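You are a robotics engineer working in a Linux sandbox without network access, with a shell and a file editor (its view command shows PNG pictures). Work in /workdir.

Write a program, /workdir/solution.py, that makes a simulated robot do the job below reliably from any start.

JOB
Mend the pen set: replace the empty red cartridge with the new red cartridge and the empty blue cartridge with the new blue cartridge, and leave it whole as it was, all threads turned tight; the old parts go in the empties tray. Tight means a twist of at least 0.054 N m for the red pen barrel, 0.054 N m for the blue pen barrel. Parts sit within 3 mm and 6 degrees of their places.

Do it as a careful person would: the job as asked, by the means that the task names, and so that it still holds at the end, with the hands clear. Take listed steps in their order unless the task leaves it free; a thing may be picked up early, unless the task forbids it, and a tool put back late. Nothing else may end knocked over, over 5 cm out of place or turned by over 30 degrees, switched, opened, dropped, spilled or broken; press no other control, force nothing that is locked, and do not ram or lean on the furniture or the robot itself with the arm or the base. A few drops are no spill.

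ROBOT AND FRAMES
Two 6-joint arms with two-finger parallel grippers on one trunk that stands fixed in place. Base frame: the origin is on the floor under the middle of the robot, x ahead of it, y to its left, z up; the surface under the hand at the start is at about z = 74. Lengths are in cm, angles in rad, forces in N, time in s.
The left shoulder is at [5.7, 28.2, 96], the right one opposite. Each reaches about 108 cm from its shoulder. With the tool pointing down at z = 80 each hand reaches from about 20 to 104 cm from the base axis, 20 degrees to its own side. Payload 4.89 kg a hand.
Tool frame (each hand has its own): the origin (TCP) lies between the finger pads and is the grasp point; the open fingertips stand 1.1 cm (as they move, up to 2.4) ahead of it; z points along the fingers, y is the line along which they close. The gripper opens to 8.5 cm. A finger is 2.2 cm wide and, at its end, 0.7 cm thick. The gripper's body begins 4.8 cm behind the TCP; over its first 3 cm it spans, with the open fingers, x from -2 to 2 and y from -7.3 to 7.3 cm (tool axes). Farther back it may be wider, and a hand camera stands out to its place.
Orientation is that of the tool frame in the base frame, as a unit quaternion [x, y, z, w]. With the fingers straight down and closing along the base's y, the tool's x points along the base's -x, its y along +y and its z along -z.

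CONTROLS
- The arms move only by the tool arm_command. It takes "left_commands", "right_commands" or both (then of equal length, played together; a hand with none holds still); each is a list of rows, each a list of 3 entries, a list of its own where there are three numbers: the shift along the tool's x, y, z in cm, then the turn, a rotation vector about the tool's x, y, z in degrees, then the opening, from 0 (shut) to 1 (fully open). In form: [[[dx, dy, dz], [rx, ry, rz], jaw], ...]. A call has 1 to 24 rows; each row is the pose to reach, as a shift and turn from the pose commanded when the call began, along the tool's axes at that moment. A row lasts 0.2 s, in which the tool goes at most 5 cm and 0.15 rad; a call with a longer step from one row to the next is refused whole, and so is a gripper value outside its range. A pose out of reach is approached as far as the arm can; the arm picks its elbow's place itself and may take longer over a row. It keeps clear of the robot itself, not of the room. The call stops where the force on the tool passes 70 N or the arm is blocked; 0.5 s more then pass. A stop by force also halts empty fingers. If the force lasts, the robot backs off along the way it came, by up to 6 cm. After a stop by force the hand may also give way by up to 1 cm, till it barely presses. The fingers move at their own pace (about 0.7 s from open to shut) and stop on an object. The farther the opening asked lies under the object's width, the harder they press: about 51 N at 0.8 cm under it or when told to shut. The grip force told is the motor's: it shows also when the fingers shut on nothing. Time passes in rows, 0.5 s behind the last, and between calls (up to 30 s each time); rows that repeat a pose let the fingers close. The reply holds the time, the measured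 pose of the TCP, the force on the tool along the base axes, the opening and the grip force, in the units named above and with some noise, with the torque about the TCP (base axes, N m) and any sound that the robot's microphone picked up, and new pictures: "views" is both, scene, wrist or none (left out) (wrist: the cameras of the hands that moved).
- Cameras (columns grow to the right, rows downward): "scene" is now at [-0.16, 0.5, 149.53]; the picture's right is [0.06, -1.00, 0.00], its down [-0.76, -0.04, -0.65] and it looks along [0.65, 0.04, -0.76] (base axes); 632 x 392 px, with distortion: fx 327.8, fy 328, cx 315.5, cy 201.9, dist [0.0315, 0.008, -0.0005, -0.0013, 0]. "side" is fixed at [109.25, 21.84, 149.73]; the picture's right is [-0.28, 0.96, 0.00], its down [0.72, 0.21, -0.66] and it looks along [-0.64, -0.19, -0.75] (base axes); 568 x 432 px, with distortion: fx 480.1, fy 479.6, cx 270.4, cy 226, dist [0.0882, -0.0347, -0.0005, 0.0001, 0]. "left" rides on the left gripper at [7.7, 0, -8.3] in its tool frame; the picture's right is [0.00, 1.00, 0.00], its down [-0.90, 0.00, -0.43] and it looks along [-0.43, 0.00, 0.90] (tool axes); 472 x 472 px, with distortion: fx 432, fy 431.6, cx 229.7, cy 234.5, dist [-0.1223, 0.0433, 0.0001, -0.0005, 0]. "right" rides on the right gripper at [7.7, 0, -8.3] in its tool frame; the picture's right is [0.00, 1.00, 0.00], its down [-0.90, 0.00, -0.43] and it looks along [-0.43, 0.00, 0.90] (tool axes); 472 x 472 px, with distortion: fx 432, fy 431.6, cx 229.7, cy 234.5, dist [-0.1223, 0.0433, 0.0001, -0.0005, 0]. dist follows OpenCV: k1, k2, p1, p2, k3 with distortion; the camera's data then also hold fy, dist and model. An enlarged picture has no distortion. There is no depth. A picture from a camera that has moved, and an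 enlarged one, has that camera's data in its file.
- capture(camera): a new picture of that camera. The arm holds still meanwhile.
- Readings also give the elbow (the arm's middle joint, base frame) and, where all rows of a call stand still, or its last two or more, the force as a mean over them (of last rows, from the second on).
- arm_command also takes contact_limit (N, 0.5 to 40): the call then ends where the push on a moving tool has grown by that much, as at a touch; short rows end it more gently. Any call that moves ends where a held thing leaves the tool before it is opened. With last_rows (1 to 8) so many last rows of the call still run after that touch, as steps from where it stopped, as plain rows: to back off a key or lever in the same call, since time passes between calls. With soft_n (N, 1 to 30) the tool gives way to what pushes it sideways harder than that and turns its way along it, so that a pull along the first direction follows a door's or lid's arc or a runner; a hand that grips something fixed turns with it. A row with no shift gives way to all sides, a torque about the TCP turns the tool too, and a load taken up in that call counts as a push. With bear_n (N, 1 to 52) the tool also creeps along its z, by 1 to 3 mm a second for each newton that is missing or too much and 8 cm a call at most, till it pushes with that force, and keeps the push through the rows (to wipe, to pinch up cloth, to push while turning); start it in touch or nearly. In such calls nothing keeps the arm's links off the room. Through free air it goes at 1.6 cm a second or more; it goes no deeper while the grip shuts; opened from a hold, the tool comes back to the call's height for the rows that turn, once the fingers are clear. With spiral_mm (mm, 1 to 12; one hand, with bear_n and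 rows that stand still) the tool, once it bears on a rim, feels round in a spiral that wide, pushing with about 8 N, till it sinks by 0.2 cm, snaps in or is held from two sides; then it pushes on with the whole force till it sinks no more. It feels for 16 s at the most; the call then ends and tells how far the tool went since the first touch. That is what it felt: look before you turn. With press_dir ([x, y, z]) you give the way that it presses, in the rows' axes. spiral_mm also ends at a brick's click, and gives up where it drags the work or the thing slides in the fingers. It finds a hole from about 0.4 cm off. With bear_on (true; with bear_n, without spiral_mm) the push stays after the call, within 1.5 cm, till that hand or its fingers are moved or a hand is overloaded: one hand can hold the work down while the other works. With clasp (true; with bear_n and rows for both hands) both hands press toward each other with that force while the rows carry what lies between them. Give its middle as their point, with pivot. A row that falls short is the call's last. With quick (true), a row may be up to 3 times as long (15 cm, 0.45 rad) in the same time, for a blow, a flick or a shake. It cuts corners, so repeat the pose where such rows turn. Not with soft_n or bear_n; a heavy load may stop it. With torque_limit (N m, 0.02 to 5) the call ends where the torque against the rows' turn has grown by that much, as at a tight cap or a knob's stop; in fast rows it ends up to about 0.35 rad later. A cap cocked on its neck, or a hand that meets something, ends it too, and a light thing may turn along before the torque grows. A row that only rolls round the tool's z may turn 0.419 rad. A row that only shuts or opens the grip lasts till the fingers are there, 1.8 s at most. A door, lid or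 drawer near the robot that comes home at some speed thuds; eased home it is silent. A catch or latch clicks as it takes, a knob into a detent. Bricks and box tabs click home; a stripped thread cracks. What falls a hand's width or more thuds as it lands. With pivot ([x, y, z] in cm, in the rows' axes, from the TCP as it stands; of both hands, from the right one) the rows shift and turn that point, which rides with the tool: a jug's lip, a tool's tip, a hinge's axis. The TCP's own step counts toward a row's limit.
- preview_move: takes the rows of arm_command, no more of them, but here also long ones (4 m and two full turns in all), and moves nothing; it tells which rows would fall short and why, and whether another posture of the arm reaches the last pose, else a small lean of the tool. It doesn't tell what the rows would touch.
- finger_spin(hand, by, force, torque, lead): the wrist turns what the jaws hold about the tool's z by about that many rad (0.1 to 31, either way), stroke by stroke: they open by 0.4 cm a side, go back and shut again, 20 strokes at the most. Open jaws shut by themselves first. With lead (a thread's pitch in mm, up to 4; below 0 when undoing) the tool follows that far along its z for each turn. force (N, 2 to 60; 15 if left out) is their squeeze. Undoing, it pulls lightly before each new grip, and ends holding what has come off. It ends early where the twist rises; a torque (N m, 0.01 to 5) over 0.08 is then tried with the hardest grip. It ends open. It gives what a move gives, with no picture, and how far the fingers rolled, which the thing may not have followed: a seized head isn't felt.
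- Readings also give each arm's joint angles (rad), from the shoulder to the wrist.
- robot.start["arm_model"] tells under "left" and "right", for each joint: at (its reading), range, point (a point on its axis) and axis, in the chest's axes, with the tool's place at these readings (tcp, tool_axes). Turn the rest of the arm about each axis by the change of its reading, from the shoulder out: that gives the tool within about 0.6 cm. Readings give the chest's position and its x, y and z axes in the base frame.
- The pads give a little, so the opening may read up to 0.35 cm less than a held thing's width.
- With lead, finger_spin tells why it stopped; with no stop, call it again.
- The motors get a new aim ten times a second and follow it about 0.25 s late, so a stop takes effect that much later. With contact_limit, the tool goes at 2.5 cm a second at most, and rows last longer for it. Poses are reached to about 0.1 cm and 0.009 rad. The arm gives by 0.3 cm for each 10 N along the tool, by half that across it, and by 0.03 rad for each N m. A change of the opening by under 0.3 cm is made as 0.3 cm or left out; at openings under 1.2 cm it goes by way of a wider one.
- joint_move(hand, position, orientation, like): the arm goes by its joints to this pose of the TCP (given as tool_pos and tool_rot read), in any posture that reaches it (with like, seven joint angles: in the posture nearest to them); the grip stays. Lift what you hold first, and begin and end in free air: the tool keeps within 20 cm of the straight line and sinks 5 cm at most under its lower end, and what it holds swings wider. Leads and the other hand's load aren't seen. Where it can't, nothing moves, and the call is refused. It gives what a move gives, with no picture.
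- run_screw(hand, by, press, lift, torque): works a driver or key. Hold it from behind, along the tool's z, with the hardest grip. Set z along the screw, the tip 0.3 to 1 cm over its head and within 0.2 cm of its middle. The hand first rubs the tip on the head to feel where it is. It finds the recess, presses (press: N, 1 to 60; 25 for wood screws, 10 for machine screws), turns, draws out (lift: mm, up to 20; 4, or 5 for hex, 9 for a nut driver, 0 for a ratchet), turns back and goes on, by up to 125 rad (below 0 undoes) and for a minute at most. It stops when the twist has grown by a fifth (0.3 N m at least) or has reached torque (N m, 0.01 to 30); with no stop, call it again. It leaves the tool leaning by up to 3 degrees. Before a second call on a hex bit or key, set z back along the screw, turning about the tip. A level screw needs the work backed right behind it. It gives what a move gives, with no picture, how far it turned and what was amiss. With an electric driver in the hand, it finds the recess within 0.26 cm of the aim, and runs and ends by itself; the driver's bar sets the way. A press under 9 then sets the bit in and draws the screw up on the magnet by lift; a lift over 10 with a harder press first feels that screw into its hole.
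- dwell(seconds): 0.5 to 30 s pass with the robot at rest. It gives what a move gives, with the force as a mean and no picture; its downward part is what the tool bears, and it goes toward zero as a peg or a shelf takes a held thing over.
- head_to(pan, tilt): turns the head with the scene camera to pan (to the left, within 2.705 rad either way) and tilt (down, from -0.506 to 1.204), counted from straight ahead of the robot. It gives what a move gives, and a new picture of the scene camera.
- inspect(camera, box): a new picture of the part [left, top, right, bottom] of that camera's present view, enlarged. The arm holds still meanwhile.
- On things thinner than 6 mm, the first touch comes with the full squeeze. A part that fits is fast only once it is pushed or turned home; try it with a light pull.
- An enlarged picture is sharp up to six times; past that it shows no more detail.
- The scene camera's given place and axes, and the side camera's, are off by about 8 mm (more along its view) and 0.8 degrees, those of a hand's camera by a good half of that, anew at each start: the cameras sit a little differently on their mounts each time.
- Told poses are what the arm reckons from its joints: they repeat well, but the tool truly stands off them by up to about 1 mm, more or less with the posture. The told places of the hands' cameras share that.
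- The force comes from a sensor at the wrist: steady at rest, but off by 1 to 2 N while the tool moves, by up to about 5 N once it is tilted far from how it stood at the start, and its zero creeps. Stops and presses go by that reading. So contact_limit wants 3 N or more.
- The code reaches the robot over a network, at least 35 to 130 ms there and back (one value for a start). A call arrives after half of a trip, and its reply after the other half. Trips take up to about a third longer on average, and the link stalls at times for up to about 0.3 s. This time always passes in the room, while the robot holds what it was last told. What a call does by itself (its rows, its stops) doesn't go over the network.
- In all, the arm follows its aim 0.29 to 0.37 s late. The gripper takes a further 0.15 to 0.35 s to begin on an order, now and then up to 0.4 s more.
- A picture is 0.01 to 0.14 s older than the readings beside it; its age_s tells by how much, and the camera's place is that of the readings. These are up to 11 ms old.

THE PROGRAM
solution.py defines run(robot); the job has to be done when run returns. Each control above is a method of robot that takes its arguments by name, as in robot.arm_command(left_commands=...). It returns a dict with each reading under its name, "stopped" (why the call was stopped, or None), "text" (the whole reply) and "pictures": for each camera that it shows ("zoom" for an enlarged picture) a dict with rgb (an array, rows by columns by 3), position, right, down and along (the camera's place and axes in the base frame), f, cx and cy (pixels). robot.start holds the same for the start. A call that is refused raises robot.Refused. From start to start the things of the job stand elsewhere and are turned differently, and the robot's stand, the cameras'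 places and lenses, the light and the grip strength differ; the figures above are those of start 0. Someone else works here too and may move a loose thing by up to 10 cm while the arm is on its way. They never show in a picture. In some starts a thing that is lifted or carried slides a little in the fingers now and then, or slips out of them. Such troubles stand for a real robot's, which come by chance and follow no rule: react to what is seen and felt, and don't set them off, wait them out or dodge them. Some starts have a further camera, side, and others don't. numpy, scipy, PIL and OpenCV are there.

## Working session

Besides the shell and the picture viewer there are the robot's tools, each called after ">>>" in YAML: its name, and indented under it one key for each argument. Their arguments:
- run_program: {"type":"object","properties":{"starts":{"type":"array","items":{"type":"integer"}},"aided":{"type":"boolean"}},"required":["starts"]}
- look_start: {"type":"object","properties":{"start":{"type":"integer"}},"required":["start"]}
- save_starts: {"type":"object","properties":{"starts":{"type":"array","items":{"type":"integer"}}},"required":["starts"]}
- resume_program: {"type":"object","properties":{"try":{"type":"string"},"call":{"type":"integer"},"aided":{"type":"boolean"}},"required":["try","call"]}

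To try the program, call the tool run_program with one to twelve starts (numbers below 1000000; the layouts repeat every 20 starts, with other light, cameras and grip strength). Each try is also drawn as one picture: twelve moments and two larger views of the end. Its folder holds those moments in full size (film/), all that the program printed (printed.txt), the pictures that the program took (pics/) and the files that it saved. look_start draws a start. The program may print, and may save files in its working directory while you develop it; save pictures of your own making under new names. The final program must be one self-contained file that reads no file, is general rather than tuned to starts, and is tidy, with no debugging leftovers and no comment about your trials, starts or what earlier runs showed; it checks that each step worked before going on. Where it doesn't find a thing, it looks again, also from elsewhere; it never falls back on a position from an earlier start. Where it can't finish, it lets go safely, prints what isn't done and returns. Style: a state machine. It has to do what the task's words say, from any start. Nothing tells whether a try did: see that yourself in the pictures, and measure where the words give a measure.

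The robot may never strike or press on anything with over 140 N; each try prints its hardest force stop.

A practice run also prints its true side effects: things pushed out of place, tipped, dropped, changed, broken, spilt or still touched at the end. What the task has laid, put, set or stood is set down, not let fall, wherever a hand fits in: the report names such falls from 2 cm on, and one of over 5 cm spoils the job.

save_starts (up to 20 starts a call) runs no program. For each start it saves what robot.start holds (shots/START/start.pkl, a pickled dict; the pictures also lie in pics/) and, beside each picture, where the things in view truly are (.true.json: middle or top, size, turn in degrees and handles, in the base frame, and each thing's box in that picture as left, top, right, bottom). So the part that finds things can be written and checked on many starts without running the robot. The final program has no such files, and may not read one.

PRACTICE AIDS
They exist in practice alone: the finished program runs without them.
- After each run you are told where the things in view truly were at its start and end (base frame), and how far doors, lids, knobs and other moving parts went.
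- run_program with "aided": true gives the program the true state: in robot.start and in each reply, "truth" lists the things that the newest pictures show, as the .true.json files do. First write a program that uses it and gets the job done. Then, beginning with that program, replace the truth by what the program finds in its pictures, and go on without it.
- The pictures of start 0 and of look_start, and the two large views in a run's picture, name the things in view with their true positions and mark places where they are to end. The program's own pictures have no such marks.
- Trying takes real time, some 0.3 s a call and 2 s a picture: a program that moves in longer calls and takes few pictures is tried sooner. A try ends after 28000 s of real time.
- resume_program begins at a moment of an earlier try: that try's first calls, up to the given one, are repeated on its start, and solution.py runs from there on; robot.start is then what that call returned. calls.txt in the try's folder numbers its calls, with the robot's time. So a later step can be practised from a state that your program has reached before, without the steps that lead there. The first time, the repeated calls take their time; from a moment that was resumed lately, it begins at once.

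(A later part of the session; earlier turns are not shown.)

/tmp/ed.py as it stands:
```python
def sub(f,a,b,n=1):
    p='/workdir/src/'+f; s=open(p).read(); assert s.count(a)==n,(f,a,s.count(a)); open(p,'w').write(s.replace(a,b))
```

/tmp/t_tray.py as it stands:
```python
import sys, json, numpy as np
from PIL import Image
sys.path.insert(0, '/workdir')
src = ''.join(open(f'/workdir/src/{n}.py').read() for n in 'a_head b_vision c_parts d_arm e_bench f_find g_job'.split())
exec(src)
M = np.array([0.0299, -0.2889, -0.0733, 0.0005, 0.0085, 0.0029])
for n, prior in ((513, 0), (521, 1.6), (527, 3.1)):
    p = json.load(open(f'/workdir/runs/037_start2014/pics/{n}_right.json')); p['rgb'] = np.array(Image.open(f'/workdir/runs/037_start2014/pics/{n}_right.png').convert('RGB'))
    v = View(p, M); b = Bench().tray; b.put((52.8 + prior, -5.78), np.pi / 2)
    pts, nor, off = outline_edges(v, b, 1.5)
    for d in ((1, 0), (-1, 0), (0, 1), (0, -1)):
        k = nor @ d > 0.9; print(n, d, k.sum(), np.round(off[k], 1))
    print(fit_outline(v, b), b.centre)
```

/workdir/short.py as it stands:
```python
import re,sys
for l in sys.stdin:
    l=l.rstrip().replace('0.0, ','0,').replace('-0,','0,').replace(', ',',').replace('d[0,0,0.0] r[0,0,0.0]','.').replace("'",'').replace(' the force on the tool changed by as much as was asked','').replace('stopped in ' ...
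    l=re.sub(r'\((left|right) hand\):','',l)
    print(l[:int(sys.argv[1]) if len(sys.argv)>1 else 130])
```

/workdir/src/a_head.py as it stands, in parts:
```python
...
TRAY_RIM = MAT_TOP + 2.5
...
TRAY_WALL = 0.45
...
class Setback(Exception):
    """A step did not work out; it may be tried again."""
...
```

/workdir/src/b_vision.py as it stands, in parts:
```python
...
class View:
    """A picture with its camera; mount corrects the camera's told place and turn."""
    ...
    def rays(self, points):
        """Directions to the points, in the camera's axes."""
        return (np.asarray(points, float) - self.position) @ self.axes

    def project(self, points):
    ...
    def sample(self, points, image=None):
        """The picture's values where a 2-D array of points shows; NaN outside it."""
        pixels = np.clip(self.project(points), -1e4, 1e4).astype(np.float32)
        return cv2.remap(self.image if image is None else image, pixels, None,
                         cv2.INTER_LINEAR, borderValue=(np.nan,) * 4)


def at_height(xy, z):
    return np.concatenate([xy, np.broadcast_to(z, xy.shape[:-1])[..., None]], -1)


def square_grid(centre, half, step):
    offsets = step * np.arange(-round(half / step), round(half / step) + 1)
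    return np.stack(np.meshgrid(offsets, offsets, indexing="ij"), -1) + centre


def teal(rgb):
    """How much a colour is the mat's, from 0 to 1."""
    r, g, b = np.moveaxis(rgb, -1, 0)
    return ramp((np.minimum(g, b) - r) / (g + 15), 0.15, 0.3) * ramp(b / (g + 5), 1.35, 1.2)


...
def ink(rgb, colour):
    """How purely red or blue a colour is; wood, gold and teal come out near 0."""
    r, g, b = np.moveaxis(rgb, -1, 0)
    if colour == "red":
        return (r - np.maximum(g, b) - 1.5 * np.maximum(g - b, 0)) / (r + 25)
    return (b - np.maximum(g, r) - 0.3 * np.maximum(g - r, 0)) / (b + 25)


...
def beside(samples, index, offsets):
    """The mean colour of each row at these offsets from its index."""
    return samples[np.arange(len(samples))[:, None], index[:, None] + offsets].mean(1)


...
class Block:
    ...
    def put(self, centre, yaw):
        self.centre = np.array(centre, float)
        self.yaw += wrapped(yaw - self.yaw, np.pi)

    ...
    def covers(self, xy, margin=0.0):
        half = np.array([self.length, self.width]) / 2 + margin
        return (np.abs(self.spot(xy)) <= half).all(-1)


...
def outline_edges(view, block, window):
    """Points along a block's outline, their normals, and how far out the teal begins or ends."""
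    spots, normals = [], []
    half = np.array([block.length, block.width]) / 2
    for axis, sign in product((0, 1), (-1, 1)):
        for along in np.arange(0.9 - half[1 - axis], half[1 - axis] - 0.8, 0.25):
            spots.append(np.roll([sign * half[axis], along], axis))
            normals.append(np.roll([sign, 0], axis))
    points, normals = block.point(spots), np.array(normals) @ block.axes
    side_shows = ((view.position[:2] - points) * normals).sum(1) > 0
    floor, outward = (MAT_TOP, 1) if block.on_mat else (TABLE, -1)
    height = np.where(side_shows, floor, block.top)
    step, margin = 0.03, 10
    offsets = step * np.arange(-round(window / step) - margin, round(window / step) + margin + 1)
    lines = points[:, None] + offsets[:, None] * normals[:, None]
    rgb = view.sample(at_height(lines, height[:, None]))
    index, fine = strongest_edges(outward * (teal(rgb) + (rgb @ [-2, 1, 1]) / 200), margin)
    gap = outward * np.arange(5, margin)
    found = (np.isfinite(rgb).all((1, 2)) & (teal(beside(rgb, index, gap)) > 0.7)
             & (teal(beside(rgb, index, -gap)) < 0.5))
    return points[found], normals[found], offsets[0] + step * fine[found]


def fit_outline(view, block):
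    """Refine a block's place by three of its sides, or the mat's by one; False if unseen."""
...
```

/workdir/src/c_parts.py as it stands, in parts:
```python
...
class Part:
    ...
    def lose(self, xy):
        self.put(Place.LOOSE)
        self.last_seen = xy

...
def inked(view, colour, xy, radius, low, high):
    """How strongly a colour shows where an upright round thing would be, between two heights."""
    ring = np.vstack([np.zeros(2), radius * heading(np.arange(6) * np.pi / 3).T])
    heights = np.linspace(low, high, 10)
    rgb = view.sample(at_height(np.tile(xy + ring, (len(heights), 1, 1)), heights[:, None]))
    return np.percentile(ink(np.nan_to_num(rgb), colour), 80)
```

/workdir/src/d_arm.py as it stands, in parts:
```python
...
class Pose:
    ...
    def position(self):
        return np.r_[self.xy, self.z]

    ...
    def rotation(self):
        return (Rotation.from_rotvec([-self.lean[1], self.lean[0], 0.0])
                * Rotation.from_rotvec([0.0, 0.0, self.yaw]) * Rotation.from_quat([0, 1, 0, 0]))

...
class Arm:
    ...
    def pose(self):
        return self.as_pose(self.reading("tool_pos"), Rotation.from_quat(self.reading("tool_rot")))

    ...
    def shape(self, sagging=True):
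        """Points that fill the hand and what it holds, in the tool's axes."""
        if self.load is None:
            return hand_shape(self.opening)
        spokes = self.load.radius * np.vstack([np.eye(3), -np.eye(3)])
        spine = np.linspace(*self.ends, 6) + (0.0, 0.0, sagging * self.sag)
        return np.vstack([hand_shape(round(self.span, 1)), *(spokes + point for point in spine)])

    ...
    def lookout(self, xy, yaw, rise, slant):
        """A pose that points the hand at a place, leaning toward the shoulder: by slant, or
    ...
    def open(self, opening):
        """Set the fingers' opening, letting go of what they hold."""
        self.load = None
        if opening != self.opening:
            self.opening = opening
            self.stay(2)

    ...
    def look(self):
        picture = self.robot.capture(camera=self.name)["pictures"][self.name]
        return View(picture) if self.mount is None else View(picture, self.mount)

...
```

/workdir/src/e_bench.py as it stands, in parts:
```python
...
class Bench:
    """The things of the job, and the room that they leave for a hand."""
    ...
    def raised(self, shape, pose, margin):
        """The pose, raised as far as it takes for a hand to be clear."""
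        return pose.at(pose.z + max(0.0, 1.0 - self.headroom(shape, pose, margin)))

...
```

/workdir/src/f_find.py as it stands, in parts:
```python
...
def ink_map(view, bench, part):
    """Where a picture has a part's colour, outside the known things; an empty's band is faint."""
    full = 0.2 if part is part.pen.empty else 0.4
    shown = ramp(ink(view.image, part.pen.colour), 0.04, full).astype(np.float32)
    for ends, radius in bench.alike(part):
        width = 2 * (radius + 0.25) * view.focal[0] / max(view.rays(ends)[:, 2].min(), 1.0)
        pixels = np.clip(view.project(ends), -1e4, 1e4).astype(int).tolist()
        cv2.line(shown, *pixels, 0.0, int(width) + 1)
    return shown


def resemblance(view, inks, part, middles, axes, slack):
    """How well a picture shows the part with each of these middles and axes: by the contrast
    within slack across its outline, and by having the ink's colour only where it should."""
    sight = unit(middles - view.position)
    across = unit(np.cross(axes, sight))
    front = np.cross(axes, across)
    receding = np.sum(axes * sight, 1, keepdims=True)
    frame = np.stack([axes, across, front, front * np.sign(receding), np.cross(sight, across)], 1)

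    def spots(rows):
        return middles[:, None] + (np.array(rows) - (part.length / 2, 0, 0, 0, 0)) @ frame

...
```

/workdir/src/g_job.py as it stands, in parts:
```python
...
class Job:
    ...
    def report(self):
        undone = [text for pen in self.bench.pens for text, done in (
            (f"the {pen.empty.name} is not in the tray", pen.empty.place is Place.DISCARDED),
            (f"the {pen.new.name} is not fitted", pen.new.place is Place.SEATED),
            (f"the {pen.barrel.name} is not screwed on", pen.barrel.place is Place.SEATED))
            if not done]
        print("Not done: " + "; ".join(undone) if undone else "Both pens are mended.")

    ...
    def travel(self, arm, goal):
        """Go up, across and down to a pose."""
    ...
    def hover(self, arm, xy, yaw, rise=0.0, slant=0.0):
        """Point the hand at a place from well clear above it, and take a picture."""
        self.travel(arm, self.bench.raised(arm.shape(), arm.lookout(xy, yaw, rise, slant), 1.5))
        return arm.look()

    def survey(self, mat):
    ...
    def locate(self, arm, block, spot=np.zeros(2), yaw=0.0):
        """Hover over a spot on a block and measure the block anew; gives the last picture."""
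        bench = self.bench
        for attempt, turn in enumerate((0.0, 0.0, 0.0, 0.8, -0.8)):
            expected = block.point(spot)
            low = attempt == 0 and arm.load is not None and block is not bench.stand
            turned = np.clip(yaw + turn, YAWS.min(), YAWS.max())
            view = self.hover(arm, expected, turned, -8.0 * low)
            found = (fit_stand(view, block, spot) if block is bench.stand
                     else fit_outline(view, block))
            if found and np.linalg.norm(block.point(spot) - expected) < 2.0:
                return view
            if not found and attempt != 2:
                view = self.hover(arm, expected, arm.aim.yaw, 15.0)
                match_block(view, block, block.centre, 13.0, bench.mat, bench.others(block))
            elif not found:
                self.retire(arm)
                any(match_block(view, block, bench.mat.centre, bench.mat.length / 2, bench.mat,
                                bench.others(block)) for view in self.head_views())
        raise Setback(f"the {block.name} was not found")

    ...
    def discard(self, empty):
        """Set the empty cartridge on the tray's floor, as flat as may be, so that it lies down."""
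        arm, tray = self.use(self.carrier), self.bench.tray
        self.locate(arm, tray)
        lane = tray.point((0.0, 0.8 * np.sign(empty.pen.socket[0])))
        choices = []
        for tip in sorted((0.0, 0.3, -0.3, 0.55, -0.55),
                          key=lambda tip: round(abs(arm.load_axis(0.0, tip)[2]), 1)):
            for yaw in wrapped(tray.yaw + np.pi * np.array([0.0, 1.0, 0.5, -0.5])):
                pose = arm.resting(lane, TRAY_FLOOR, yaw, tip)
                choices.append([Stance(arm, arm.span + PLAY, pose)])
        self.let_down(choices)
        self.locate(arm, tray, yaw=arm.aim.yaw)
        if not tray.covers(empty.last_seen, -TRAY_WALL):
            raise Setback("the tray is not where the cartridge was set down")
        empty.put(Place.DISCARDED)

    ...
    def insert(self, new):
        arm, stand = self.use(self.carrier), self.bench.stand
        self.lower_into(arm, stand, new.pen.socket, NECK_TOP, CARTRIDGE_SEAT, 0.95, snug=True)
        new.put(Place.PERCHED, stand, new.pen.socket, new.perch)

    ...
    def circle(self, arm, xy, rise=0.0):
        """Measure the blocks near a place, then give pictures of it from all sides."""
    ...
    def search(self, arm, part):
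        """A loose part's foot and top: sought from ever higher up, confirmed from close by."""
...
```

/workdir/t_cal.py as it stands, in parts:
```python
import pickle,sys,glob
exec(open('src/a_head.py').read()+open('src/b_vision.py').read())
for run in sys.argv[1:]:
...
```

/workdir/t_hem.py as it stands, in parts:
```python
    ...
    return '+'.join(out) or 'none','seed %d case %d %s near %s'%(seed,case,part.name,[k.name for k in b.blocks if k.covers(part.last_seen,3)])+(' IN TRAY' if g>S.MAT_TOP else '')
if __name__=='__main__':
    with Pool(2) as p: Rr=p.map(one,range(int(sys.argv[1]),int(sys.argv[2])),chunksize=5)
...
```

```bash
cd /workdir && cat /tmp/ed.py; cat > /tmp/e1.py <<'E'
import sys; sys.path.insert(0, '/tmp')
from ed import sub
sub('src/b_vision.py', '''                         cv2.INTER_LINEAR, borderValue=(np.nan,) * 4)
''', '''                         cv2.INTER_LINEAR, borderValue=(np.nan,) * 4)

    def paint(self, image, ends, radius, value):
        """Paint over where a rod with these ends shows, and a little beyond."""
        width = 2 * (radius + 0.25) * self.focal[0] / max(self.rays(ends)[:, 2].min(), 1.0)
        pixels = np.clip(self.project(ends), -1e4, 1e4).astype(int).tolist()
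        cv2.line(image, *pixels, (value,) * 3, int(width) + 1)
''')
sub('src/f_find.py', '''        width = 2 * (radius + 0.25) * view.focal[0] / max(view.rays(ends)[:, 2].min(), 1.0)
        pixels = np.clip(view.project(ends), -1e4, 1e4).astype(int).tolist()
        cv2.line(shown, *pixels, 0.0, int(width) + 1)
''', '''        view.paint(shown, ends, radius, 0.0)
''')
sub('src/b_vision.py', '''    found = (np.isfinite(rgb).all((1, 2)) & (teal(beside(rgb, index, gap)) > 0.7)
             & (teal(beside(rgb, index, -gap)) < 0.5))
''', '''    behind = outward * (index[:, None] - np.arange(len(offsets))) >= margin
    found = (np.isfinite(rgb).all((1, 2)) & (teal(beside(rgb, index, gap)) > 0.7)
             & (teal(beside(rgb, index, -gap)) < 0.5) & ((behind & (teal(rgb) > 0.7)).sum(1) < 4))
''')
sub('src/g_job.py', '''        """Point the hand at a place from well clear above it, and take a picture."""
        self.travel(arm, self.bench.raised(arm.shape(), arm.lookout(xy, yaw, rise, slant), 1.5))
        return arm.look()
''', '''        """Take a picture of a place from well clear above it, with a held part blanked out."""
        self.travel(arm, self.bench.raised(arm.shape(), arm.lookout(xy, yaw, rise, slant), 1.5))
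        view = arm.look()
        if arm.load is not None:
            ends = arm.pose.position + arm.pose.rotation.apply(arm.ends)
            view.paint(view.image, ends, arm.load.radius, np.nan)
        return view
''')
E
python3 /tmp/e1.py && cat > /tmp/t_fit.py <<'E'
import sys, glob, pickle, numpy as np, warnings
from multiprocessing import Pool
def load(d):
    g = {'__name__': 'm' + d.replace('/', '')}
    import types; m = types.ModuleType(g['__name__']); sys.modules[g['__name__']] = m
    exec(''.join(open(f'/workdir/{d}/{n}.py').read() for n in 'a_head b_vision c_parts d_arm e_bench f_find g_job'.split()), m.__dict__)
    return m
old, new = load('src_bak5'), load('src')
def one(f):
    D = pickle.load(open(f, 'rb')); out = []
    if not isinstance(D, dict) or 'mounts' not in D: return out
    for p in D['pics']:
        if p['cam'] not in ('left', 'right') or D['mounts'].get(p['cam']) is None: continue
        T = {t['name']: t for t in p['truth']}
        pic = p['pic']; pos = np.array(pic['position']); al = np.array(pic['along']); dn = np.array(pic['down']); rt = np.array(pic['right'])
        zt = 0.9021 * al + 0.4315 * dn * -1; xt = -0.4315 * al - 0.9021 * dn
        tcp = pos - 7.7 * xt + 8.3 * zt
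        held = [k for k, v in p['state']['parts'].items() if v[0] == 'HELD']
        for name, (c, y) in p['state']['blocks'].items():
            if c is None or name not in T or name == 'mat': continue
            aim = tcp + zt * (77 - tcp[2]) / zt[2]
            if np.linalg.norm(aim[:2] - c) > 5: continue
            res = []
            for m in (old, new):
                v = m.View(pic, D['mounts'][p['cam']]); B = m.Bench(); b = [k for k in B.blocks if k.name == name][0]; b.put(c, y)
                if m is new and held:
                    part = [k for k in B.parts if k.name == held[0]][0]
                    v.paint(v.image, tcp + np.outer([part.hang, part.hang - part.length], zt), part.radius, np.nan)
                ok = m.fit_outline(v, b); res.append(np.linalg.norm(b.centre - T[name]['centre'][:2]) if ok else np.nan)
            out.append((f, p['n'], name, round(tcp[2]), bool(held), *res))
    return out
if __name__ == '__main__':
    R = sum(Pool(4).map(one, sorted(glob.glob('/workdir/runs/02[1-7]*/data.pkl') + glob.glob('/workdir/runs/031*/data.pkl'))), [])
    E = np.array([r[-2:] for r in R])
    for name in sorted({r[2] for r in R}):
        for h in (False, True):
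            k = np.array([r[2] == name and r[4] == h for r in R])
            if k.any(): print(name, 'held' if h else '', k.sum(), 'unseen', np.isnan(E[k]).sum(0), 'p50', np.nanmedian(E[k], 0).round(2), 'max', np.nanmax(E[k], 0).round(2))
    for r in R:
        if np.isnan(r[-1]) != np.isnan(r[-2]) or abs(r[-1] - r[-2]) > 0.08 or r[-1] > 0.35: print(r[0].split('/')[-2], *r[1:5], np.round(r[-2:], 2))
E
time python3 /tmp/t_fit.py 2>&1 | tail -50; sed -i 's/^    v = View(p, M); b = Bench/    v = View(p, M); pos = np.array(p["position"]); (n < 527) and v.paint(v.image, pos + np.array([[7.7, -1.9, -10.1], [7.7, 1.9, -10.1]]), 0.365, np.nan); b = Bench/' /tmp/t_tray.py; python3 /tmp/t_tray.py | grep -v "(0, "
```

```text
def sub(f,a,b,n=1):
    p='/workdir/src/'+f; s=open(p).read(); assert s.count(a)==n,(f,a,s.count(a)); open(p,'w').write(s.replace(a,b))
python3.13: can't open file '/tmp/t_fit.py': [Errno 2] No such file or directoryTraceback (most recent call last):
  File "/tmp/e1.py", line 3, in <module>
    sub('src/b_vision.py', '''                         cv2.INTER_LINEAR, borderValue=(np.nan,) * 4)
    ~~~^^^^^^^^^^^^^^^^^^^^^^^^^^^^^^^^^^^^^^^^^^^^^^^^^^^^^^^^^^^^^^^^^^^^^^^^^^^^^^^^^^^^^^^^^^^^
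    ''', '''                         cv2.INTER_LINEAR, borderValue=(np.nan,) * 4)
    ^^^^^^^^^^^^^^^^^^^^^^^^^^^^^^^^^^^^^^^^^^^^^^^^^^^^^^^^^^^^^^^^^^^^^^^^^^^^^
    ...<5 lines>...
            cv2.line(image, *pixels, (value,) * 3, int(width) + 1)
            ^^^^^^^^^^^^^^^^^^^^^^^^^^^^^^^^^^^^^^^^^^^^^^^^^^^^^^
    ''')
    ^^^^
  File "/tmp/ed.py", line 2, in sub
    p='/workdir/src/'+f; s=open(p).read(); assert s.count(a)==n,(f,a,s.count(a)); open(p,'w').write(s.replace(a,b))
                           ~~~~^^^
FileNotFoundError: [Errno 2] No such file or directory: '/workdir/src/src/b_vision.py'

real	0m0.014s
user	0m0.016s
sys	0m0.000s
Traceback (most recent call last):
  File "/tmp/t_tray.py", line 9, in <module>
    v = View(p, M); pos = np.array(p["position"]); (n < 527) and v.paint(v.image, pos + np.array([[7.7, -1.9, -10.1], [7.7, 1.9, -10.1]]), 0.365, np.nan); b = Bench().tray; b.put((52.8 + prior, -5.78), np.pi / 2)
                                                                 ^^^^^^^
AttributeError: 'View' object has no attribute 'paint'
```

```bash
cd /workdir && sed -i "s#'src/#'#" /tmp/e1.py && python3 /tmp/e1.py && cat > /tmp/t_fit.py <<'E'
import sys, glob, pickle, numpy as np, warnings
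from multiprocessing import Pool
def load(d):
    g = {'__name__': 'm' + d.replace('/', '')}
    import types; m = types.ModuleType(g['__name__']); sys.modules[g['__name__']] = m
    exec(''.join(open(f'/workdir/{d}/{n}.py').read() for n in 'a_head b_vision c_parts d_arm e_bench f_find g_job'.split()), m.__dict__)
    return m
old, new = load('src_bak5'), load('src')
def one(f):
    D = pickle.load(open(f, 'rb')); out = []
    if not isinstance(D, dict) or 'mounts' not in D: return out
    for p in D['pics']:
        if p['cam'] not in ('left', 'right') or D['mounts'].get(p['cam']) is None: continue
        T = {t['name']: t for t in p['truth']}
        pic = p['pic']; pos = np.array(pic['position']); al = np.array(pic['along']); dn = np.array(pic['down']); rt = np.array(pic['right'])
        zt = 0.9021 * al + 0.4315 * dn * -1; xt = -0.4315 * al - 0.9021 * dn
        tcp = pos - 7.7 * xt + 8.3 * zt
        held = [k for k, v in p['state']['parts'].items() if v[0] == 'HELD']
        for name, (c, y) in p['state']['blocks'].items():
            if c is None or name not in T or name == 'mat': continue
            aim = tcp + zt * (77 - tcp[2]) / zt[2]
            if np.linalg.norm(aim[:2] - c) > 5: continue
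            res = []
            for m in (old, new):
                v = m.View(pic, D['mounts'][p['cam']]); B = m.Bench(); b = [k for k in B.blocks if k.name == name][0]; b.put(c, y)
                if m is new and held:
                    part = [k for k in B.parts if k.name == held[0]][0]
                    v.paint(v.image, tcp + np.outer([part.hang, part.hang - part.length], zt), part.radius, np.nan)
                ok = m.fit_outline(v, b); res.append(np.linalg.norm(b.centre - T[name]['centre'][:2]) if ok else np.nan)
            out.append((f, p['n'], name, round(tcp[2]), bool(held), *res))
    return out
if __name__ == '__main__':
    R = sum(Pool(4).map(one, sorted(glob.glob('/workdir/runs/02[1-7]*/data.pkl') + glob.glob('/workdir/runs/031*/data.pkl'))), [])
    E = np.array([r[-2:] for r in R])
    for name in sorted({r[2] for r in R}):
        for h in (False, True):
            k = np.array([r[2] == name and r[4] == h for r in R])
            if k.any(): print(name, 'held' if h else '', k.sum(), 'unseen', np.isnan(E[k]).sum(0), 'p50', np.nanmedian(E[k], 0).round(2), 'max', np.nanmax(E[k], 0).round(2))
    for r in R:
        if np.isnan(r[-1]) != np.isnan(r[-2]) or abs(r[-1] - r[-2]) > 0.08 or r[-1] > 0.35: print(r[0].split('/')[-2], *r[1:5], np.round(r[-2:], 2))
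E
time python3 /tmp/t_fit.py 2>&1 | tail -60; python3 /tmp/t_tray.py | grep -v "(0, "
```

```text
barrel rest  254 unseen [6 6] p50 [0.08 0.08] max [0.28 0.28]
barrel rest held 88 unseen [4 4] p50 [0.11 0.1 ] max [0.27 0.27]
cartridge holder  165 unseen [6 6] p50 [0.12 0.12] max [0.26 0.26]
empties tray  178 unseen [10 10] p50 [0.1 0.1] max [0.29 0.29]
empties tray held 95 unseen [8 8] p50 [0.11 0.11] max [0.69 0.78]
pen stand  1475 unseen [55 55] p50 [0.1 0.1] max [0.3 0.3]
pen stand held 227 unseen [44 44] p50 [0.11 0.12] max [0.27 0.27]
021_start11 195 empties tray 93 True [0.26 0.55]
027_start135 84 empties tray 85 True [0.69 0.7 ]
027_start135 237 empties tray 85 True [0.18 0.78]
513 (1, 0) 0 []
513 (-1, 0) 0 []
 -0.  -0.  -0.   0.  -0.  -0.  -0.   0.  -0.   0. ]
 -0.1 -0.1 -0.1 -0.1 -0.1 -0.1 -0.1 -0.1 -0.1 -0.1]
False [52.8  -5.78]
521 (1, 0) 2 [-1.5 -1.5]
521 (-1, 0) 0 []
 -0.  -0.  -0.  -0.  -0.   0.  -0.   0. ]
 -0.1 -0.1 -0.1 -0.1 -0.1 -0.1 -0.1]
True [52.80203686 -5.74349042]
527 (1, 0) 13 [-1.5 -1.5 -1.5 -1.5 -1.5 -1.5 -1.5 -1.5 -1.5 -1.5 -1.5 -1.5 -1.5]
527 (-1, 0) 0 []
 -0. ]
True [54.33326826 -5.79365915]
real	0m41.050s
user	1m13.816s
sys	0m2.790s
```

```bash
cd /workdir && cat > /tmp/t_v.py <<'E'
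import sys; sys.path.insert(0, '/tmp')
from t_fit import *
import cv2
from PIL import Image
ims = []
for run, n in (('021_start11', 195), ('027_start135', 84), ('027_start135', 237)):
    D = pickle.load(open(f'/workdir/runs/{run}/data.pkl', 'rb')); p = [p for p in D['pics'] if p['n'] == n][0]
    v = new.View(p['pic'], D['mounts'][p['cam']]); b = new.Bench().tray; c, y = p['state']['blocks'][b.name]; b.put(c, y)
    T = {t['name']: t for t in p['truth']}[b.name]; print(run, n, 'prior err', c - T['centre'][:2], T['centre'])
    im = p['pic']['rgb'].copy()
    pts, nor, off = new.outline_edges(v, b, 1.5)
    for d in ((1, 0), (-1, 0)):
        k = nor @ d > 0.9; print('  ', d, k.sum(), np.round(off[k], 1))
    shows = ((v.position[:2] - pts) * nor).sum(1) > 0
    for q in v.project(new.at_height(pts + off[:, None] * nor, np.where(shows, new.MAT_TOP, b.top))): cv2.circle(im, tuple(int(x) for x in q), 2, (255, 0, 0), -1)
    ims.append(im)
Image.fromarray(np.hstack(ims)).save('/tmp/m2.png')
E
python3 /tmp/t_v.py
```

```text
021_start11 195 prior err [0.02283309 0.19615097] [63.5, 26.1, 76.0]
   (1, 0) 34 [-0.4 -0.3 -0.3 -0.2 -0.3 -0.3 -0.3 -0.3 -0.3 -0.3 -0.3 -0.2 -0.3 -0.3
 -0.3 -0.3 -0.3 -0.3 -0.3 -0.3 -0.3 -0.3 -0.3 -0.3 -0.3 -0.3 -0.3 -0.3
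 -0.3 -0.3 -0.3 -0.3 -0.3 -0.3]
   (-1, 0) 34 [0.1 0.1 0.1 0.1 0.1 0.1 0.1 0.1 0.1 0.1 0.1 0.1 0.1 0.1 0.1 0.1 0.1 0.1
 0.1 0.1 0.1 0.1 0.1 0.1 0.1 0.1 0.1 0.1 0.1 0.1 0.1 0.1 0.1 0.1]
027_start135 84 prior err [ 1.02748467 -0.39887875] [64.8, 28.2, 76.0]
   (1, 0) 31 [-1.1 -1.1 -1.1 -1.1 -1.1 -1.1 -1.1 -1.1 -1.1 -1.1 -1.1 -1.1 -1.3 -1.1
 -0.6 -0.8 -0.6 -0.4 -1.  -1.  -1.2 -1.2 -1.2 -1.2 -1.2 -1.2 -1.2 -1.3
 -1.3 -1.3 -1.3]
   (-1, 0) 32 [0.2 0.2 0.2 0.2 0.2 0.2 0.2 0.2 0.2 0.2 0.3 0.3 0.3 0.3 0.3 0.3 0.3 0.3
 0.3 0.3 0.3 0.3 0.3 0.4 0.4 0.4 0.4 0.4 0.4 0.4 0.4 0.4]
027_start135 237 prior err [-0.03307902 -0.16030427] [64.8, 28.2, 76.0]
   (1, 0) 15 [ 0.1  0.1  0.1  0.1  0.1  0.1 -0.7 -0.5  0.1  0.1  0.1  0.1  0.1  0.1
  0.1]
   (-1, 0) 25 [-0.9 -0.9 -0.9 -0.9 -0.9 -0.9 -0.9 -0.9 -0.9 -0.9 -0.9 -0.9 -0.9 -0.9
 -0.8 -0.9 -0.8 -0.8 -0.8 -0.8 -0.8 -0.8 -0.8 -0.8 -0.8]
```

View /tmp/m2.png

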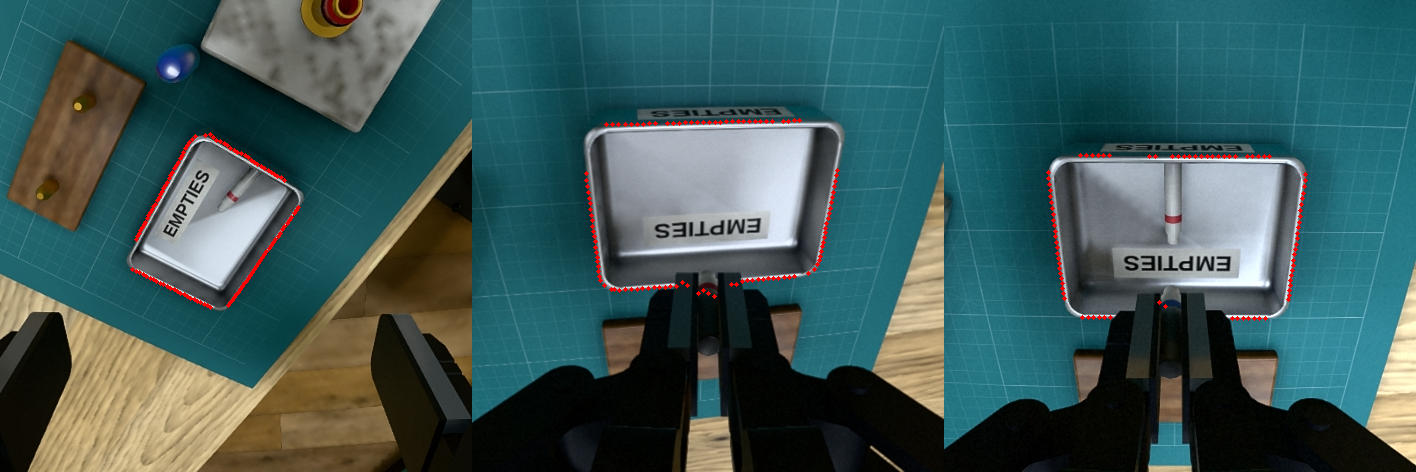

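```bash
cd /workdir && cp src_bak5/*.py src/ && cat > /tmp/e2.py <<'E'
import sys; sys.path.insert(0, '/tmp')
from ed import sub
sub('b_vision.py', '''    found = (np.isfinite(rgb).all((1, 2)) & (teal(beside(rgb, index, gap)) > 0.7)
             & (teal(beside(rgb, index, -gap)) < 0.5))
''', '''    behind = outward * (index[:, None] - np.arange(len(offsets))) >= margin
    found = (np.isfinite(rgb).all((1, 2)) & (teal(beside(rgb, index, gap)) > 0.7)
             & (teal(beside(rgb, index, -gap)) < 0.5) & ((behind & (teal(rgb) > 0.7)).sum(1) < 4))
''')
sub('g_job.py', "arm.load is not None and block is not bench.stand", "arm.load is not None and block is bench.rest")
E
python3 /tmp/e2.py && cat > /tmp/t_band.py <<'E'
import sys; sys.path.insert(0, '/tmp')
from t_fit import *
m = new
def one(f):
    D = pickle.load(open(f, 'rb')); out = []
    if not isinstance(D, dict) or 'mounts' not in D: return out
    for p in D['pics']:
        if p['cam'] not in ('left', 'right') or D['mounts'].get(p['cam']) is None: continue
        T = {t['name']: t for t in p['truth']}
        if 'empties tray' not in T: continue
        pic = p['pic']; pos = np.array(pic['position']); al = np.array(pic['along']); dn = np.array(pic['down'])
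        zt = 0.9021 * al - 0.4315 * dn; xt = -0.4315 * al - 0.9021 * dn; tcp = pos - 7.7 * xt + 8.3 * zt
        b = m.Bench().tray; b.put(T[b.name]['centre'][:2], np.radians(T[b.name]['yaw']))
        aim = tcp + zt * (77 - tcp[2]) / zt[2]
        if np.linalg.norm(aim[:2] - b.centre) > 1.5 or not 90 < tcp[2] < 96: continue
        v = m.View(pic, D['mounts'][p['cam']])
        if not m.fit_outline(v, b): continue
        grid = m.square_grid(b.centre, b.length / 2, 0.1); grid = grid[None, b.covers(grid, -m.TRAY_WALL)]
        rgb = np.nan_to_num(v.sample(m.at_height(grid, m.TRAY_RIM)))
        for c in ('red', 'blue'):
            t = T.get(f'empty {c} cartridge'); st = p['state']['parts'][f'empty {c} cartridge'][0]
            inside = t is not None and bool(b.covers(np.array(t['centre'][:2]))) and t['centre'][2] < 78.5
            k = np.sort(m.ink(rgb, c).ravel())
            out.append((f.split('/')[-2], p['n'], c, inside, st, t and t['tilt'], round(float(k[-5]), 2), round(float(k[-10]), 2)))
    return out
if __name__ == '__main__':
    R = sum(Pool(4).map(one, sorted(glob.glob('/workdir/runs/02[1-7]*/data.pkl') + glob.glob('/workdir/runs/031*/data.pkl'))), [])
    for c in ('red', 'blue'):
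        I = sorted([r for r in R if r[2] == c and (r[3] or r[4] == 'DISCARDED')], key=lambda r: r[-2]); O = sorted([r for r in R if r[2] == c and not (r[3] or r[4] == 'DISCARDED')], key=lambda r: -r[-2])
        print(c, 'in', len(I), 'median', I[len(I) // 2][-2:]); [print('   ', r) for r in I[:8]]
        print(c, 'out', len(O)); [print('   ', r) for r in O[:5]]
E
time python3 /tmp/t_band.py 2>&1 | tail -40
```

```text
red in 57 median (0.45, 0.4)
    ('022_start1', 84, 'red', True, 'LOOSE', 0, 0.06, 0.06)
    ('022_start1', 101, 'red', True, 'LOOSE', 0, 0.06, 0.06)
    ('022_start1', 90, 'red', True, 'LOOSE', 0, 0.07, 0.06)
    ('022_start1', 96, 'red', True, 'LOOSE', 0, 0.07, 0.06)
    ('027_start139', 91, 'red', True, 'LOOSE', 90, 0.27, 0.24)
    ('031_start2010', 208, 'red', True, 'LOOSE', 90, 0.28, 0.26)
    ('027_start135', 91, 'red', True, 'LOOSE', 90, 0.29, 0.26)
    ('031_start2016', 177, 'red', True, 'LOOSE', 90, 0.33, 0.27)
red out 44
    ('027_start139', 84, 'red', False, 'HELD', 0, 0.07, 0.06)
    ('031_start2016', 55, 'red', False, 'SEATED', None, 0.03, 0.02)
    ('026_start117', 87, 'red', False, 'LOOSE', 0, 0.01, 0.01)
    ('026_start117', 103, 'red', False, 'LOOSE', 0, 0.01, 0.01)
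    ('021_start11', 180, 'red', False, 'HELD', 6, 0.0, -0.01)
blue in 23 median (0.27, 0.23)
    ('031_start2010', 389, 'blue', True, 'LOOSE', 90, 0.19, 0.17)
    ('021_start2', 225, 'blue', True, 'LOOSE', 90, 0.22, 0.21)
    ('027_start128', 257, 'blue', True, 'LOOSE', 90, 0.23, 0.15)
    ('031_start2003', 286, 'blue', True, 'LOOSE', 90, 0.23, 0.2)
    ('021_start9', 225, 'blue', True, 'LOOSE', 90, 0.24, 0.21)
    ('026_start111', 369, 'blue', True, 'DISCARDED', 90, 0.24, 0.2)
    ('026_start111', 385, 'blue', True, 'DISCARDED', 90, 0.24, 0.19)
    ('031_start2004', 260, 'blue', True, 'LOOSE', 90, 0.24, 0.21)
blue out 78
    ('027_start135', 250, 'blue', False, 'LOOSE', 90, 0.11, 0.09)
    ('022_start0', 148, 'blue', False, 'SEATED', None, 0.1, 0.1)
    ('027_start135', 91, 'blue', False, 'SEATED', None, 0.1, 0.09)
    ('027_start135', 247, 'blue', False, 'LOOSE', 90, 0.1, 0.09)
    ('027_start135', 262, 'blue', False, 'LOOSE', 90, 0.09, 0.09)
real	0m8.081s
user	0m2.228s
sys	0m3.193s
```

```bash
cd /workdir && sed -i 's/k = np.sort(m.ink(rgb, c).ravel())/k = np.sort(m.ink(rgb, c).ravel()); k = k - np.percentile(k, 90)/; s/round(float(k\[-5\]), 2), round(float(k\[-10\]), 2)/round(float(np.percentile(k, 99.9)), 2), len(k)/' /tmp/t_band.py && python3 /tmp/t_band.py 2>&1 | tail -32
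```

```text
red in 57 median (0.45, 6005)
    ('022_start1', 84, 'red', True, 'LOOSE', 0, 0.05, 6007)
    ('022_start1', 96, 'red', True, 'LOOSE', 0, 0.05, 6007)
    ('022_start1', 90, 'red', True, 'LOOSE', 0, 0.06, 6007)
    ('022_start1', 101, 'red', True, 'LOOSE', 0, 0.06, 6007)
    ('027_start139', 91, 'red', True, 'LOOSE', 90, 0.26, 6007)
    ('031_start2016', 177, 'red', True, 'LOOSE', 90, 0.31, 6007)
    ('027_start135', 91, 'red', True, 'LOOSE', 90, 0.33, 6007)
    ('027_start128', 105, 'red', True, 'LOOSE', 90, 0.34, 5993)
red out 44
    ('027_start139', 84, 'red', False, 'HELD', 0, 0.06, 6005)
    ('021_start2', 225, 'red', False, 'LOOSE', 90, 0.04, 6007)
    ('022_start16', 55, 'red', False, 'SEATED', None, 0.04, 6007)
    ('022_start16', 67, 'red', False, 'SEATED', None, 0.04, 6007)
    ('031_start2016', 55, 'red', False, 'SEATED', None, 0.04, 6007)
blue in 23 median (0.26, 6003)
    ('021_start2', 225, 'blue', True, 'LOOSE', 90, 0.22, 6007)
    ('026_start111', 385, 'blue', True, 'DISCARDED', 90, 0.22, 6007)
    ('031_start2016', 337, 'blue', True, 'LOOSE', 90, 0.22, 6007)
    ('026_start111', 369, 'blue', True, 'DISCARDED', 90, 0.23, 6007)
    ('027_start127', 252, 'blue', True, 'LOOSE', 90, 0.24, 6007)
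    ('027_start135', 295, 'blue', True, 'LOOSE', 90, 0.25, 6007)
    ('031_start2003', 286, 'blue', True, 'LOOSE', 90, 0.25, 6005)
    ('027_start121', 315, 'blue', True, 'LOOSE', 90, 0.26, 6007)
blue out 78
    ('031_start2013', 383, 'blue', False, 'SEATED', None, 0.12, 6007)
    ('027_start135', 250, 'blue', False, 'LOOSE', 90, 0.05, 6007)
    ('022_start0', 148, 'blue', False, 'SEATED', None, 0.04, 6007)
    ('022_start16', 55, 'blue', False, 'SEATED', None, 0.04, 6007)
    ('022_start16', 67, 'blue', False, 'SEATED', None, 0.04, 6007)
```

```bash
cd /workdir && cat > /tmp/e3.py <<'E'
import sys; sys.path.insert(0, '/tmp')
from ed import sub
sub('c_parts.py', '''    return np.percentile(ink(np.nan_to_num(rgb), colour), 80)
''', '''    return np.percentile(ink(np.nan_to_num(rgb), colour), 80)


def shows_band(view, tray, colour):
    """Whether a speck of colour, as of an empty cartridge's band, stands out in the tray."""
    grid = square_grid(tray.centre, tray.length / 2, 0.1)
    rgb = view.sample(at_height(grid[None, tray.covers(grid, -TRAY_WALL)], TRAY_RIM))
    return np.ptp(np.percentile(ink(np.nan_to_num(rgb), colour), (90, 99.9))) > 0.14
''')
sub('g_job.py', '''        self.locate(arm, tray, yaw=arm.aim.yaw)
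        if not tray.covers(empty.last_seen, -TRAY_WALL):
            raise Setback("the tray is not where the cartridge was set down")
''', '''        view = self.locate(arm, tray, yaw=arm.aim.yaw)
        if not shows_band(view, tray, empty.pen.colour):
            empty.lose(self.search(arm, empty).mean(0)[:2])
        if not tray.covers(empty.last_seen, -TRAY_WALL):
            raise Setback("the cartridge did not come to lie in the tray")
''')
E
python3 /tmp/e3.py; cat /tmp/tr.py; grep -n "^==\|^!!\|LOC pen\|DROP" runs/037_start2004/log.txt | cut -c1-110 | head -70
```

```text
import pickle,sys,numpy as np
from PIL import Image
d=pickle.load(open(sys.argv[1]+'/data.pkl','rb'))
last={}
for p in d['pics']:
    for t in p['truth']:
        if any(k in t['name'] for k in sys.argv[2].split(',')):
            v=(tuple(t['centre']),t.get('yaw'),t.get('tilt'))
            if last.get(t['name']) is None or np.abs(np.array(v[0])-last[t['name']][0]).max()>0.25: print(p['n'],p['cam'],t['name'],v); last[t['name']]=v
2:== SURVEY mat (call 0, t 0, real 0)
4:== CALIBRATE left (call 1, t 0, real 2)
15:== CALIBRATE right (call 10, t 19, real 20)
26:== UNSCREW red barrel (call 19, t 41, real 41)
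30:   LOC pen stand err [-0.1   0.13] yaw -0.8
56:   DROP red barrel at row 2
59:!! Setback the red barrel slid in the fingers
60:== SET_DOWN red barrel (call 49, t 110, real 148)
68:== RECOVER red barrel (call 55, t 122, real 167)
72:   LOC pen stand err [-0.11  0.07] yaw -0.5
89:   LOC pen stand err [-0.1  0.1] yaw -0.5
114:== PARK red barrel (call 95, t 184, real 234)
123:== PULL empty red cartridge (call 102, t 195, real 256)
127:   LOC pen stand err [-0.12  0.05] yaw -0.7
136:   LOC pen stand err [0.01 0.06] yaw 0.4
155:== DISCARD empty red cartridge (call 128, t 252, real 358)
167:== TAKE new red cartridge (call 136, t 269, real 377)
186:== INSERT new red cartridge (call 147, t 289, real 395)
188:   DROP new red cartridge at row 2
191:!! Setback the new red cartridge slipped from the fingers
192:== RECOVER new red cartridge (call 150, t 294, real 400)
197:   LOC pen stand err [-0.07  0.12] yaw -0.9
215:   LOC pen stand err [-0.08  0.09] yaw -0.9
241:== SET_DOWN new red cartridge (call 192, t 361, real 476)
249:== RECOVER new red cartridge (call 198, t 374, real 494)
286:== SET_DOWN new red cartridge (call 232, t 434, real 559)
292:== RECOVER new red cartridge (call 236, t 448, real 576)
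296:   LOC pen stand err [-0.08  0.08] yaw -0.9
313:   LOC pen stand err [-0.08  0.11] yaw -0.9
341:== INSERT new red cartridge (call 278, t 512, real 645)
344:   LOC pen stand err [-0.06  0.08] yaw -1.1
350:== PRESS new red cartridge (call 285, t 526, real 667)
354:   LOC pen stand err [-0.07  0.09] yaw -1.1
364:== TAKE red barrel (call 297, t 544, real 692)
378:== MOUNT red barrel (call 308, t 563, real 713)
380:   DROP red barrel at row 3
383:!! Setback the red barrel slipped from the fingers
384:== RECOVER red barrel (call 311, t 568, real 720)
388:   LOC pen stand err [-0.11  0.12] yaw -1.0
402:   LOC pen stand err [-0.07  0.13] yaw -1.0
428:== SET_DOWN red barrel (call 349, t 630, real 797)
436:== RECOVER red barrel (call 355, t 645, real 814)
473:== SET_DOWN red barrel (call 389, t 704, real 877)
479:== RECOVER red barrel (call 393, t 718, real 896)
520:== MOUNT red barrel (call 430, t 779, real 959)
523:   LOC pen stand err [-0.07  0.08] yaw -1.0
529:== TIGHTEN red barrel (call 437, t 799, real 995)
532:   LOC pen stand err [-0.08  0.11] yaw -0.9
556:== UNSCREW blue barrel (call 462, t 850, real 1088)
560:   LOC pen stand err [0.02 0.18] yaw -0.8
586:== PARK blue barrel (call 490, t 910, real 1182)
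588:   DROP blue barrel at row 4
591:!! Setback the blue barrel slipped from the fingers
592:== RECOVER blue barrel (call 493, t 915, real 1187)
614:   LOC pen stand err [-0.09  0.19] yaw -0.9
645:== PARK blue barrel (call 538, t 982, real 1260)
654:== PULL empty blue cartridge (call 545, t 992, real 1276)
661:   LOC pen stand err [-0.12  0.19] yaw 0.2
669:   LOC pen stand err [-0.01  0.07] yaw -0.8
687:== DISCARD empty blue cartridge (call 572, t 1050, real 1379)
702:== TAKE new blue cartridge (call 583, t 1071, real 1403)
721:== INSERT new blue cartridge (call 595, t 1093, real 1421)
725:   LOC pen stand err [-0.11  0.14] yaw 0.5
731:== PRESS new blue cartridge (call 603, t 1108, real 1442)
737:   LOC pen stand err [-0.02  0.12] yaw -0.5
750:== TAKE blue barrel (call 620, t 1139, real 1480)
764:== MOUNT blue barrel (call 631, t 1158, real 1497)
768:   LOC pen stand err [-0.04  0.14] yaw -0.5
774:== TIGHTEN blue barrel (call 639, t 1178, real 1529)
777:   LOC pen stand err [0.05 0.14] yaw -0.6
```

```bash
cd /workdir && ls runs/037_start2004 | head -20; for r in 2004 2019; do echo "--- $r"; grep -n "DROP" runs/037_start$r/log.txt | head -2; done; sed -n 52,70p runs/037_start2004/log.txt | python3 short.py 190; grep -n "^==\|->" runs/037_start2004/log.txt | grep -A4 "== UNSCREW red\|== PRESS new red\|== TIGHTEN" | grep "capture\|==\|92\.[789]" | python3 short.py 130 | head -20
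```

```text
calls.txt
film
film.png
log.txt
pics
printed.txt
solution.py
--- 2004
56:   DROP red barrel at row 2
188:   DROP new red cartridge at row 2
--- 2019
101:   DROP empty red cartridge at row 7
196:   DROP new red cartridge at row 2
  #44 t102 L n2 .  -> [66.23,11.76,85.33] F[0.22,-0.01,-0.17] Tz0.01 w1.52/52
  #45 t104 L n3 .  -> [66.23,11.76,85.33] F[0.27,-0.04,-0.18] Tz0.0 w1.52/51
  #46 t105 L n3 d[0,0,-0.3] r[0,0,-0.0]  -> [66.22,11.77,85.6] F[0.4,0,-0.3] Tz0.01 w1.52/52
  #47 t106 L n3 .  -> [66.22,11.77,85.59] F[0.54,0.08,-0.33] Tz0.01 w1.52/52
   DROP red barrel at row 2
  #48 t108 L n5 d[0,0,-3.5] r[0,0,-0.0]  -> [66.18,11.77,89.05] F[-0.2,0.2,0.1] Tz0.0 w2.52/0
  #49 t110 L n2 d[0,0,0] r[0,0,0]  -> [66.18,11.76,89.06] F[0.36,-0.02,-0.01] Tz-0.02 w1.36/52
!! Setback the red barrel slid in the fingers
== SET_DOWN red barrel (call 49,t 110,real 148)
   CHOICE 0/180 open 2.5 at [75.1 18.6 80.1] yaw 0.00 lean [0. 0.]
  #50 t111 L n2 d[-0.02,-0.01,-4.51] r[0,0,0.0]  -> [66.22,11.8,93.75] F[0.9,-0.1,-0.1] Tz0.0 w1.36/52
  #51 t113 L n3 d[-8.9,6.86,0.02] r[0,0,-0.0]  -> [75.11,18.63,93.52] F[-0.2,-0.4,-0.1] Tz0.0 w1.36/52
  #52 t114 L n3 d[0,0,8.0] r[0,0,0.0]  -> [75.15,18.63,85.56] F[0.2,0.1,-0.1] Tz0.02 w1.36/51
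  #53 t118 L n24 d[0,0,4.68] r[0,0,0.0] {contact_limit: 4.0} -> [75.15,18.64,83.03] F[-0.1,0,0.4] Tz0.02 w1.36/52  STOP row 16 ; the commanded pose now l
  #54 t119 L n2 .  -> [75.15,18.64,83.03] F[-0.26,-0.11,0.2] Tz0.02 w2.52/0
  #55 t122 L n7 d[0.04,0.04,-9.77] r[0,0,0.0]  -> [75.11,18.68,92.81] F[0.2,0,-0.8] Tz0.0 w2.52/0
== RECOVER red barrel (call 55,t 122,real 167)
  #56 t124 L n2 .  -> [75.11,18.68,92.82] F[0.2,0.15,-0.7] Tz-0.01 w8.52/0
  #57 t125 L n4 d[8.05,-11.01,-0.01] r[0,0,0.0]  -> [67.06,7.68,92.82] F[0.4,-0.1,0.2] Tz0.0 w8.52/0
26:== UNSCREW red barrel (call 19,t 41,real 41)
28:  #21 t49 L n11 d[-25.22,-32.29,16.0] r[0,0,0.0]  -> [66.25,11.73,92.72] F[0.1,0.7,-0.1] Tz0.0 w8.52/0
31:  #23 t51 L n2 .  -> [66.26,11.76,92.74] F[0.34,0.5,-0.14] Tz0.01 w2.88/0
350:== PRESS new red cartridge (call 285,t 526,real 667)
352:  #287 t528 L n1 d[-0.04,0.03,-0.68] r[0,0,0.0]  -> [66.03,12.81,92.75] F[-0.8,-0.6,-1.5] Tz-0.01 w2.0/0
355:  #289 t530 L n2 .  -> [66.02,12.8,92.75] F[-0.77,-0.71,-1.35] Tz-0.01 w0.0/42
529:== TIGHTEN red barrel (call 437,t 799,real 995)
530:  #438 t800 L n2 d[0,-0.03,-7.4] r[0,0,-0.0]  -> [66.11,12.89,92.79] F[-0.8,-0.5,-0.8] Tz-0.01 w2.84/0
774:== TIGHTEN blue barrel (call 639,t 1178,real 1529)
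775:  #640 t1179 L n2 d[0,0.04,-7.47] r[0,0,0.0]  -> [67.85,4.77,92.81] F[-1.1,-0.3,-1.0] Tz0.0 w2.88/0
```

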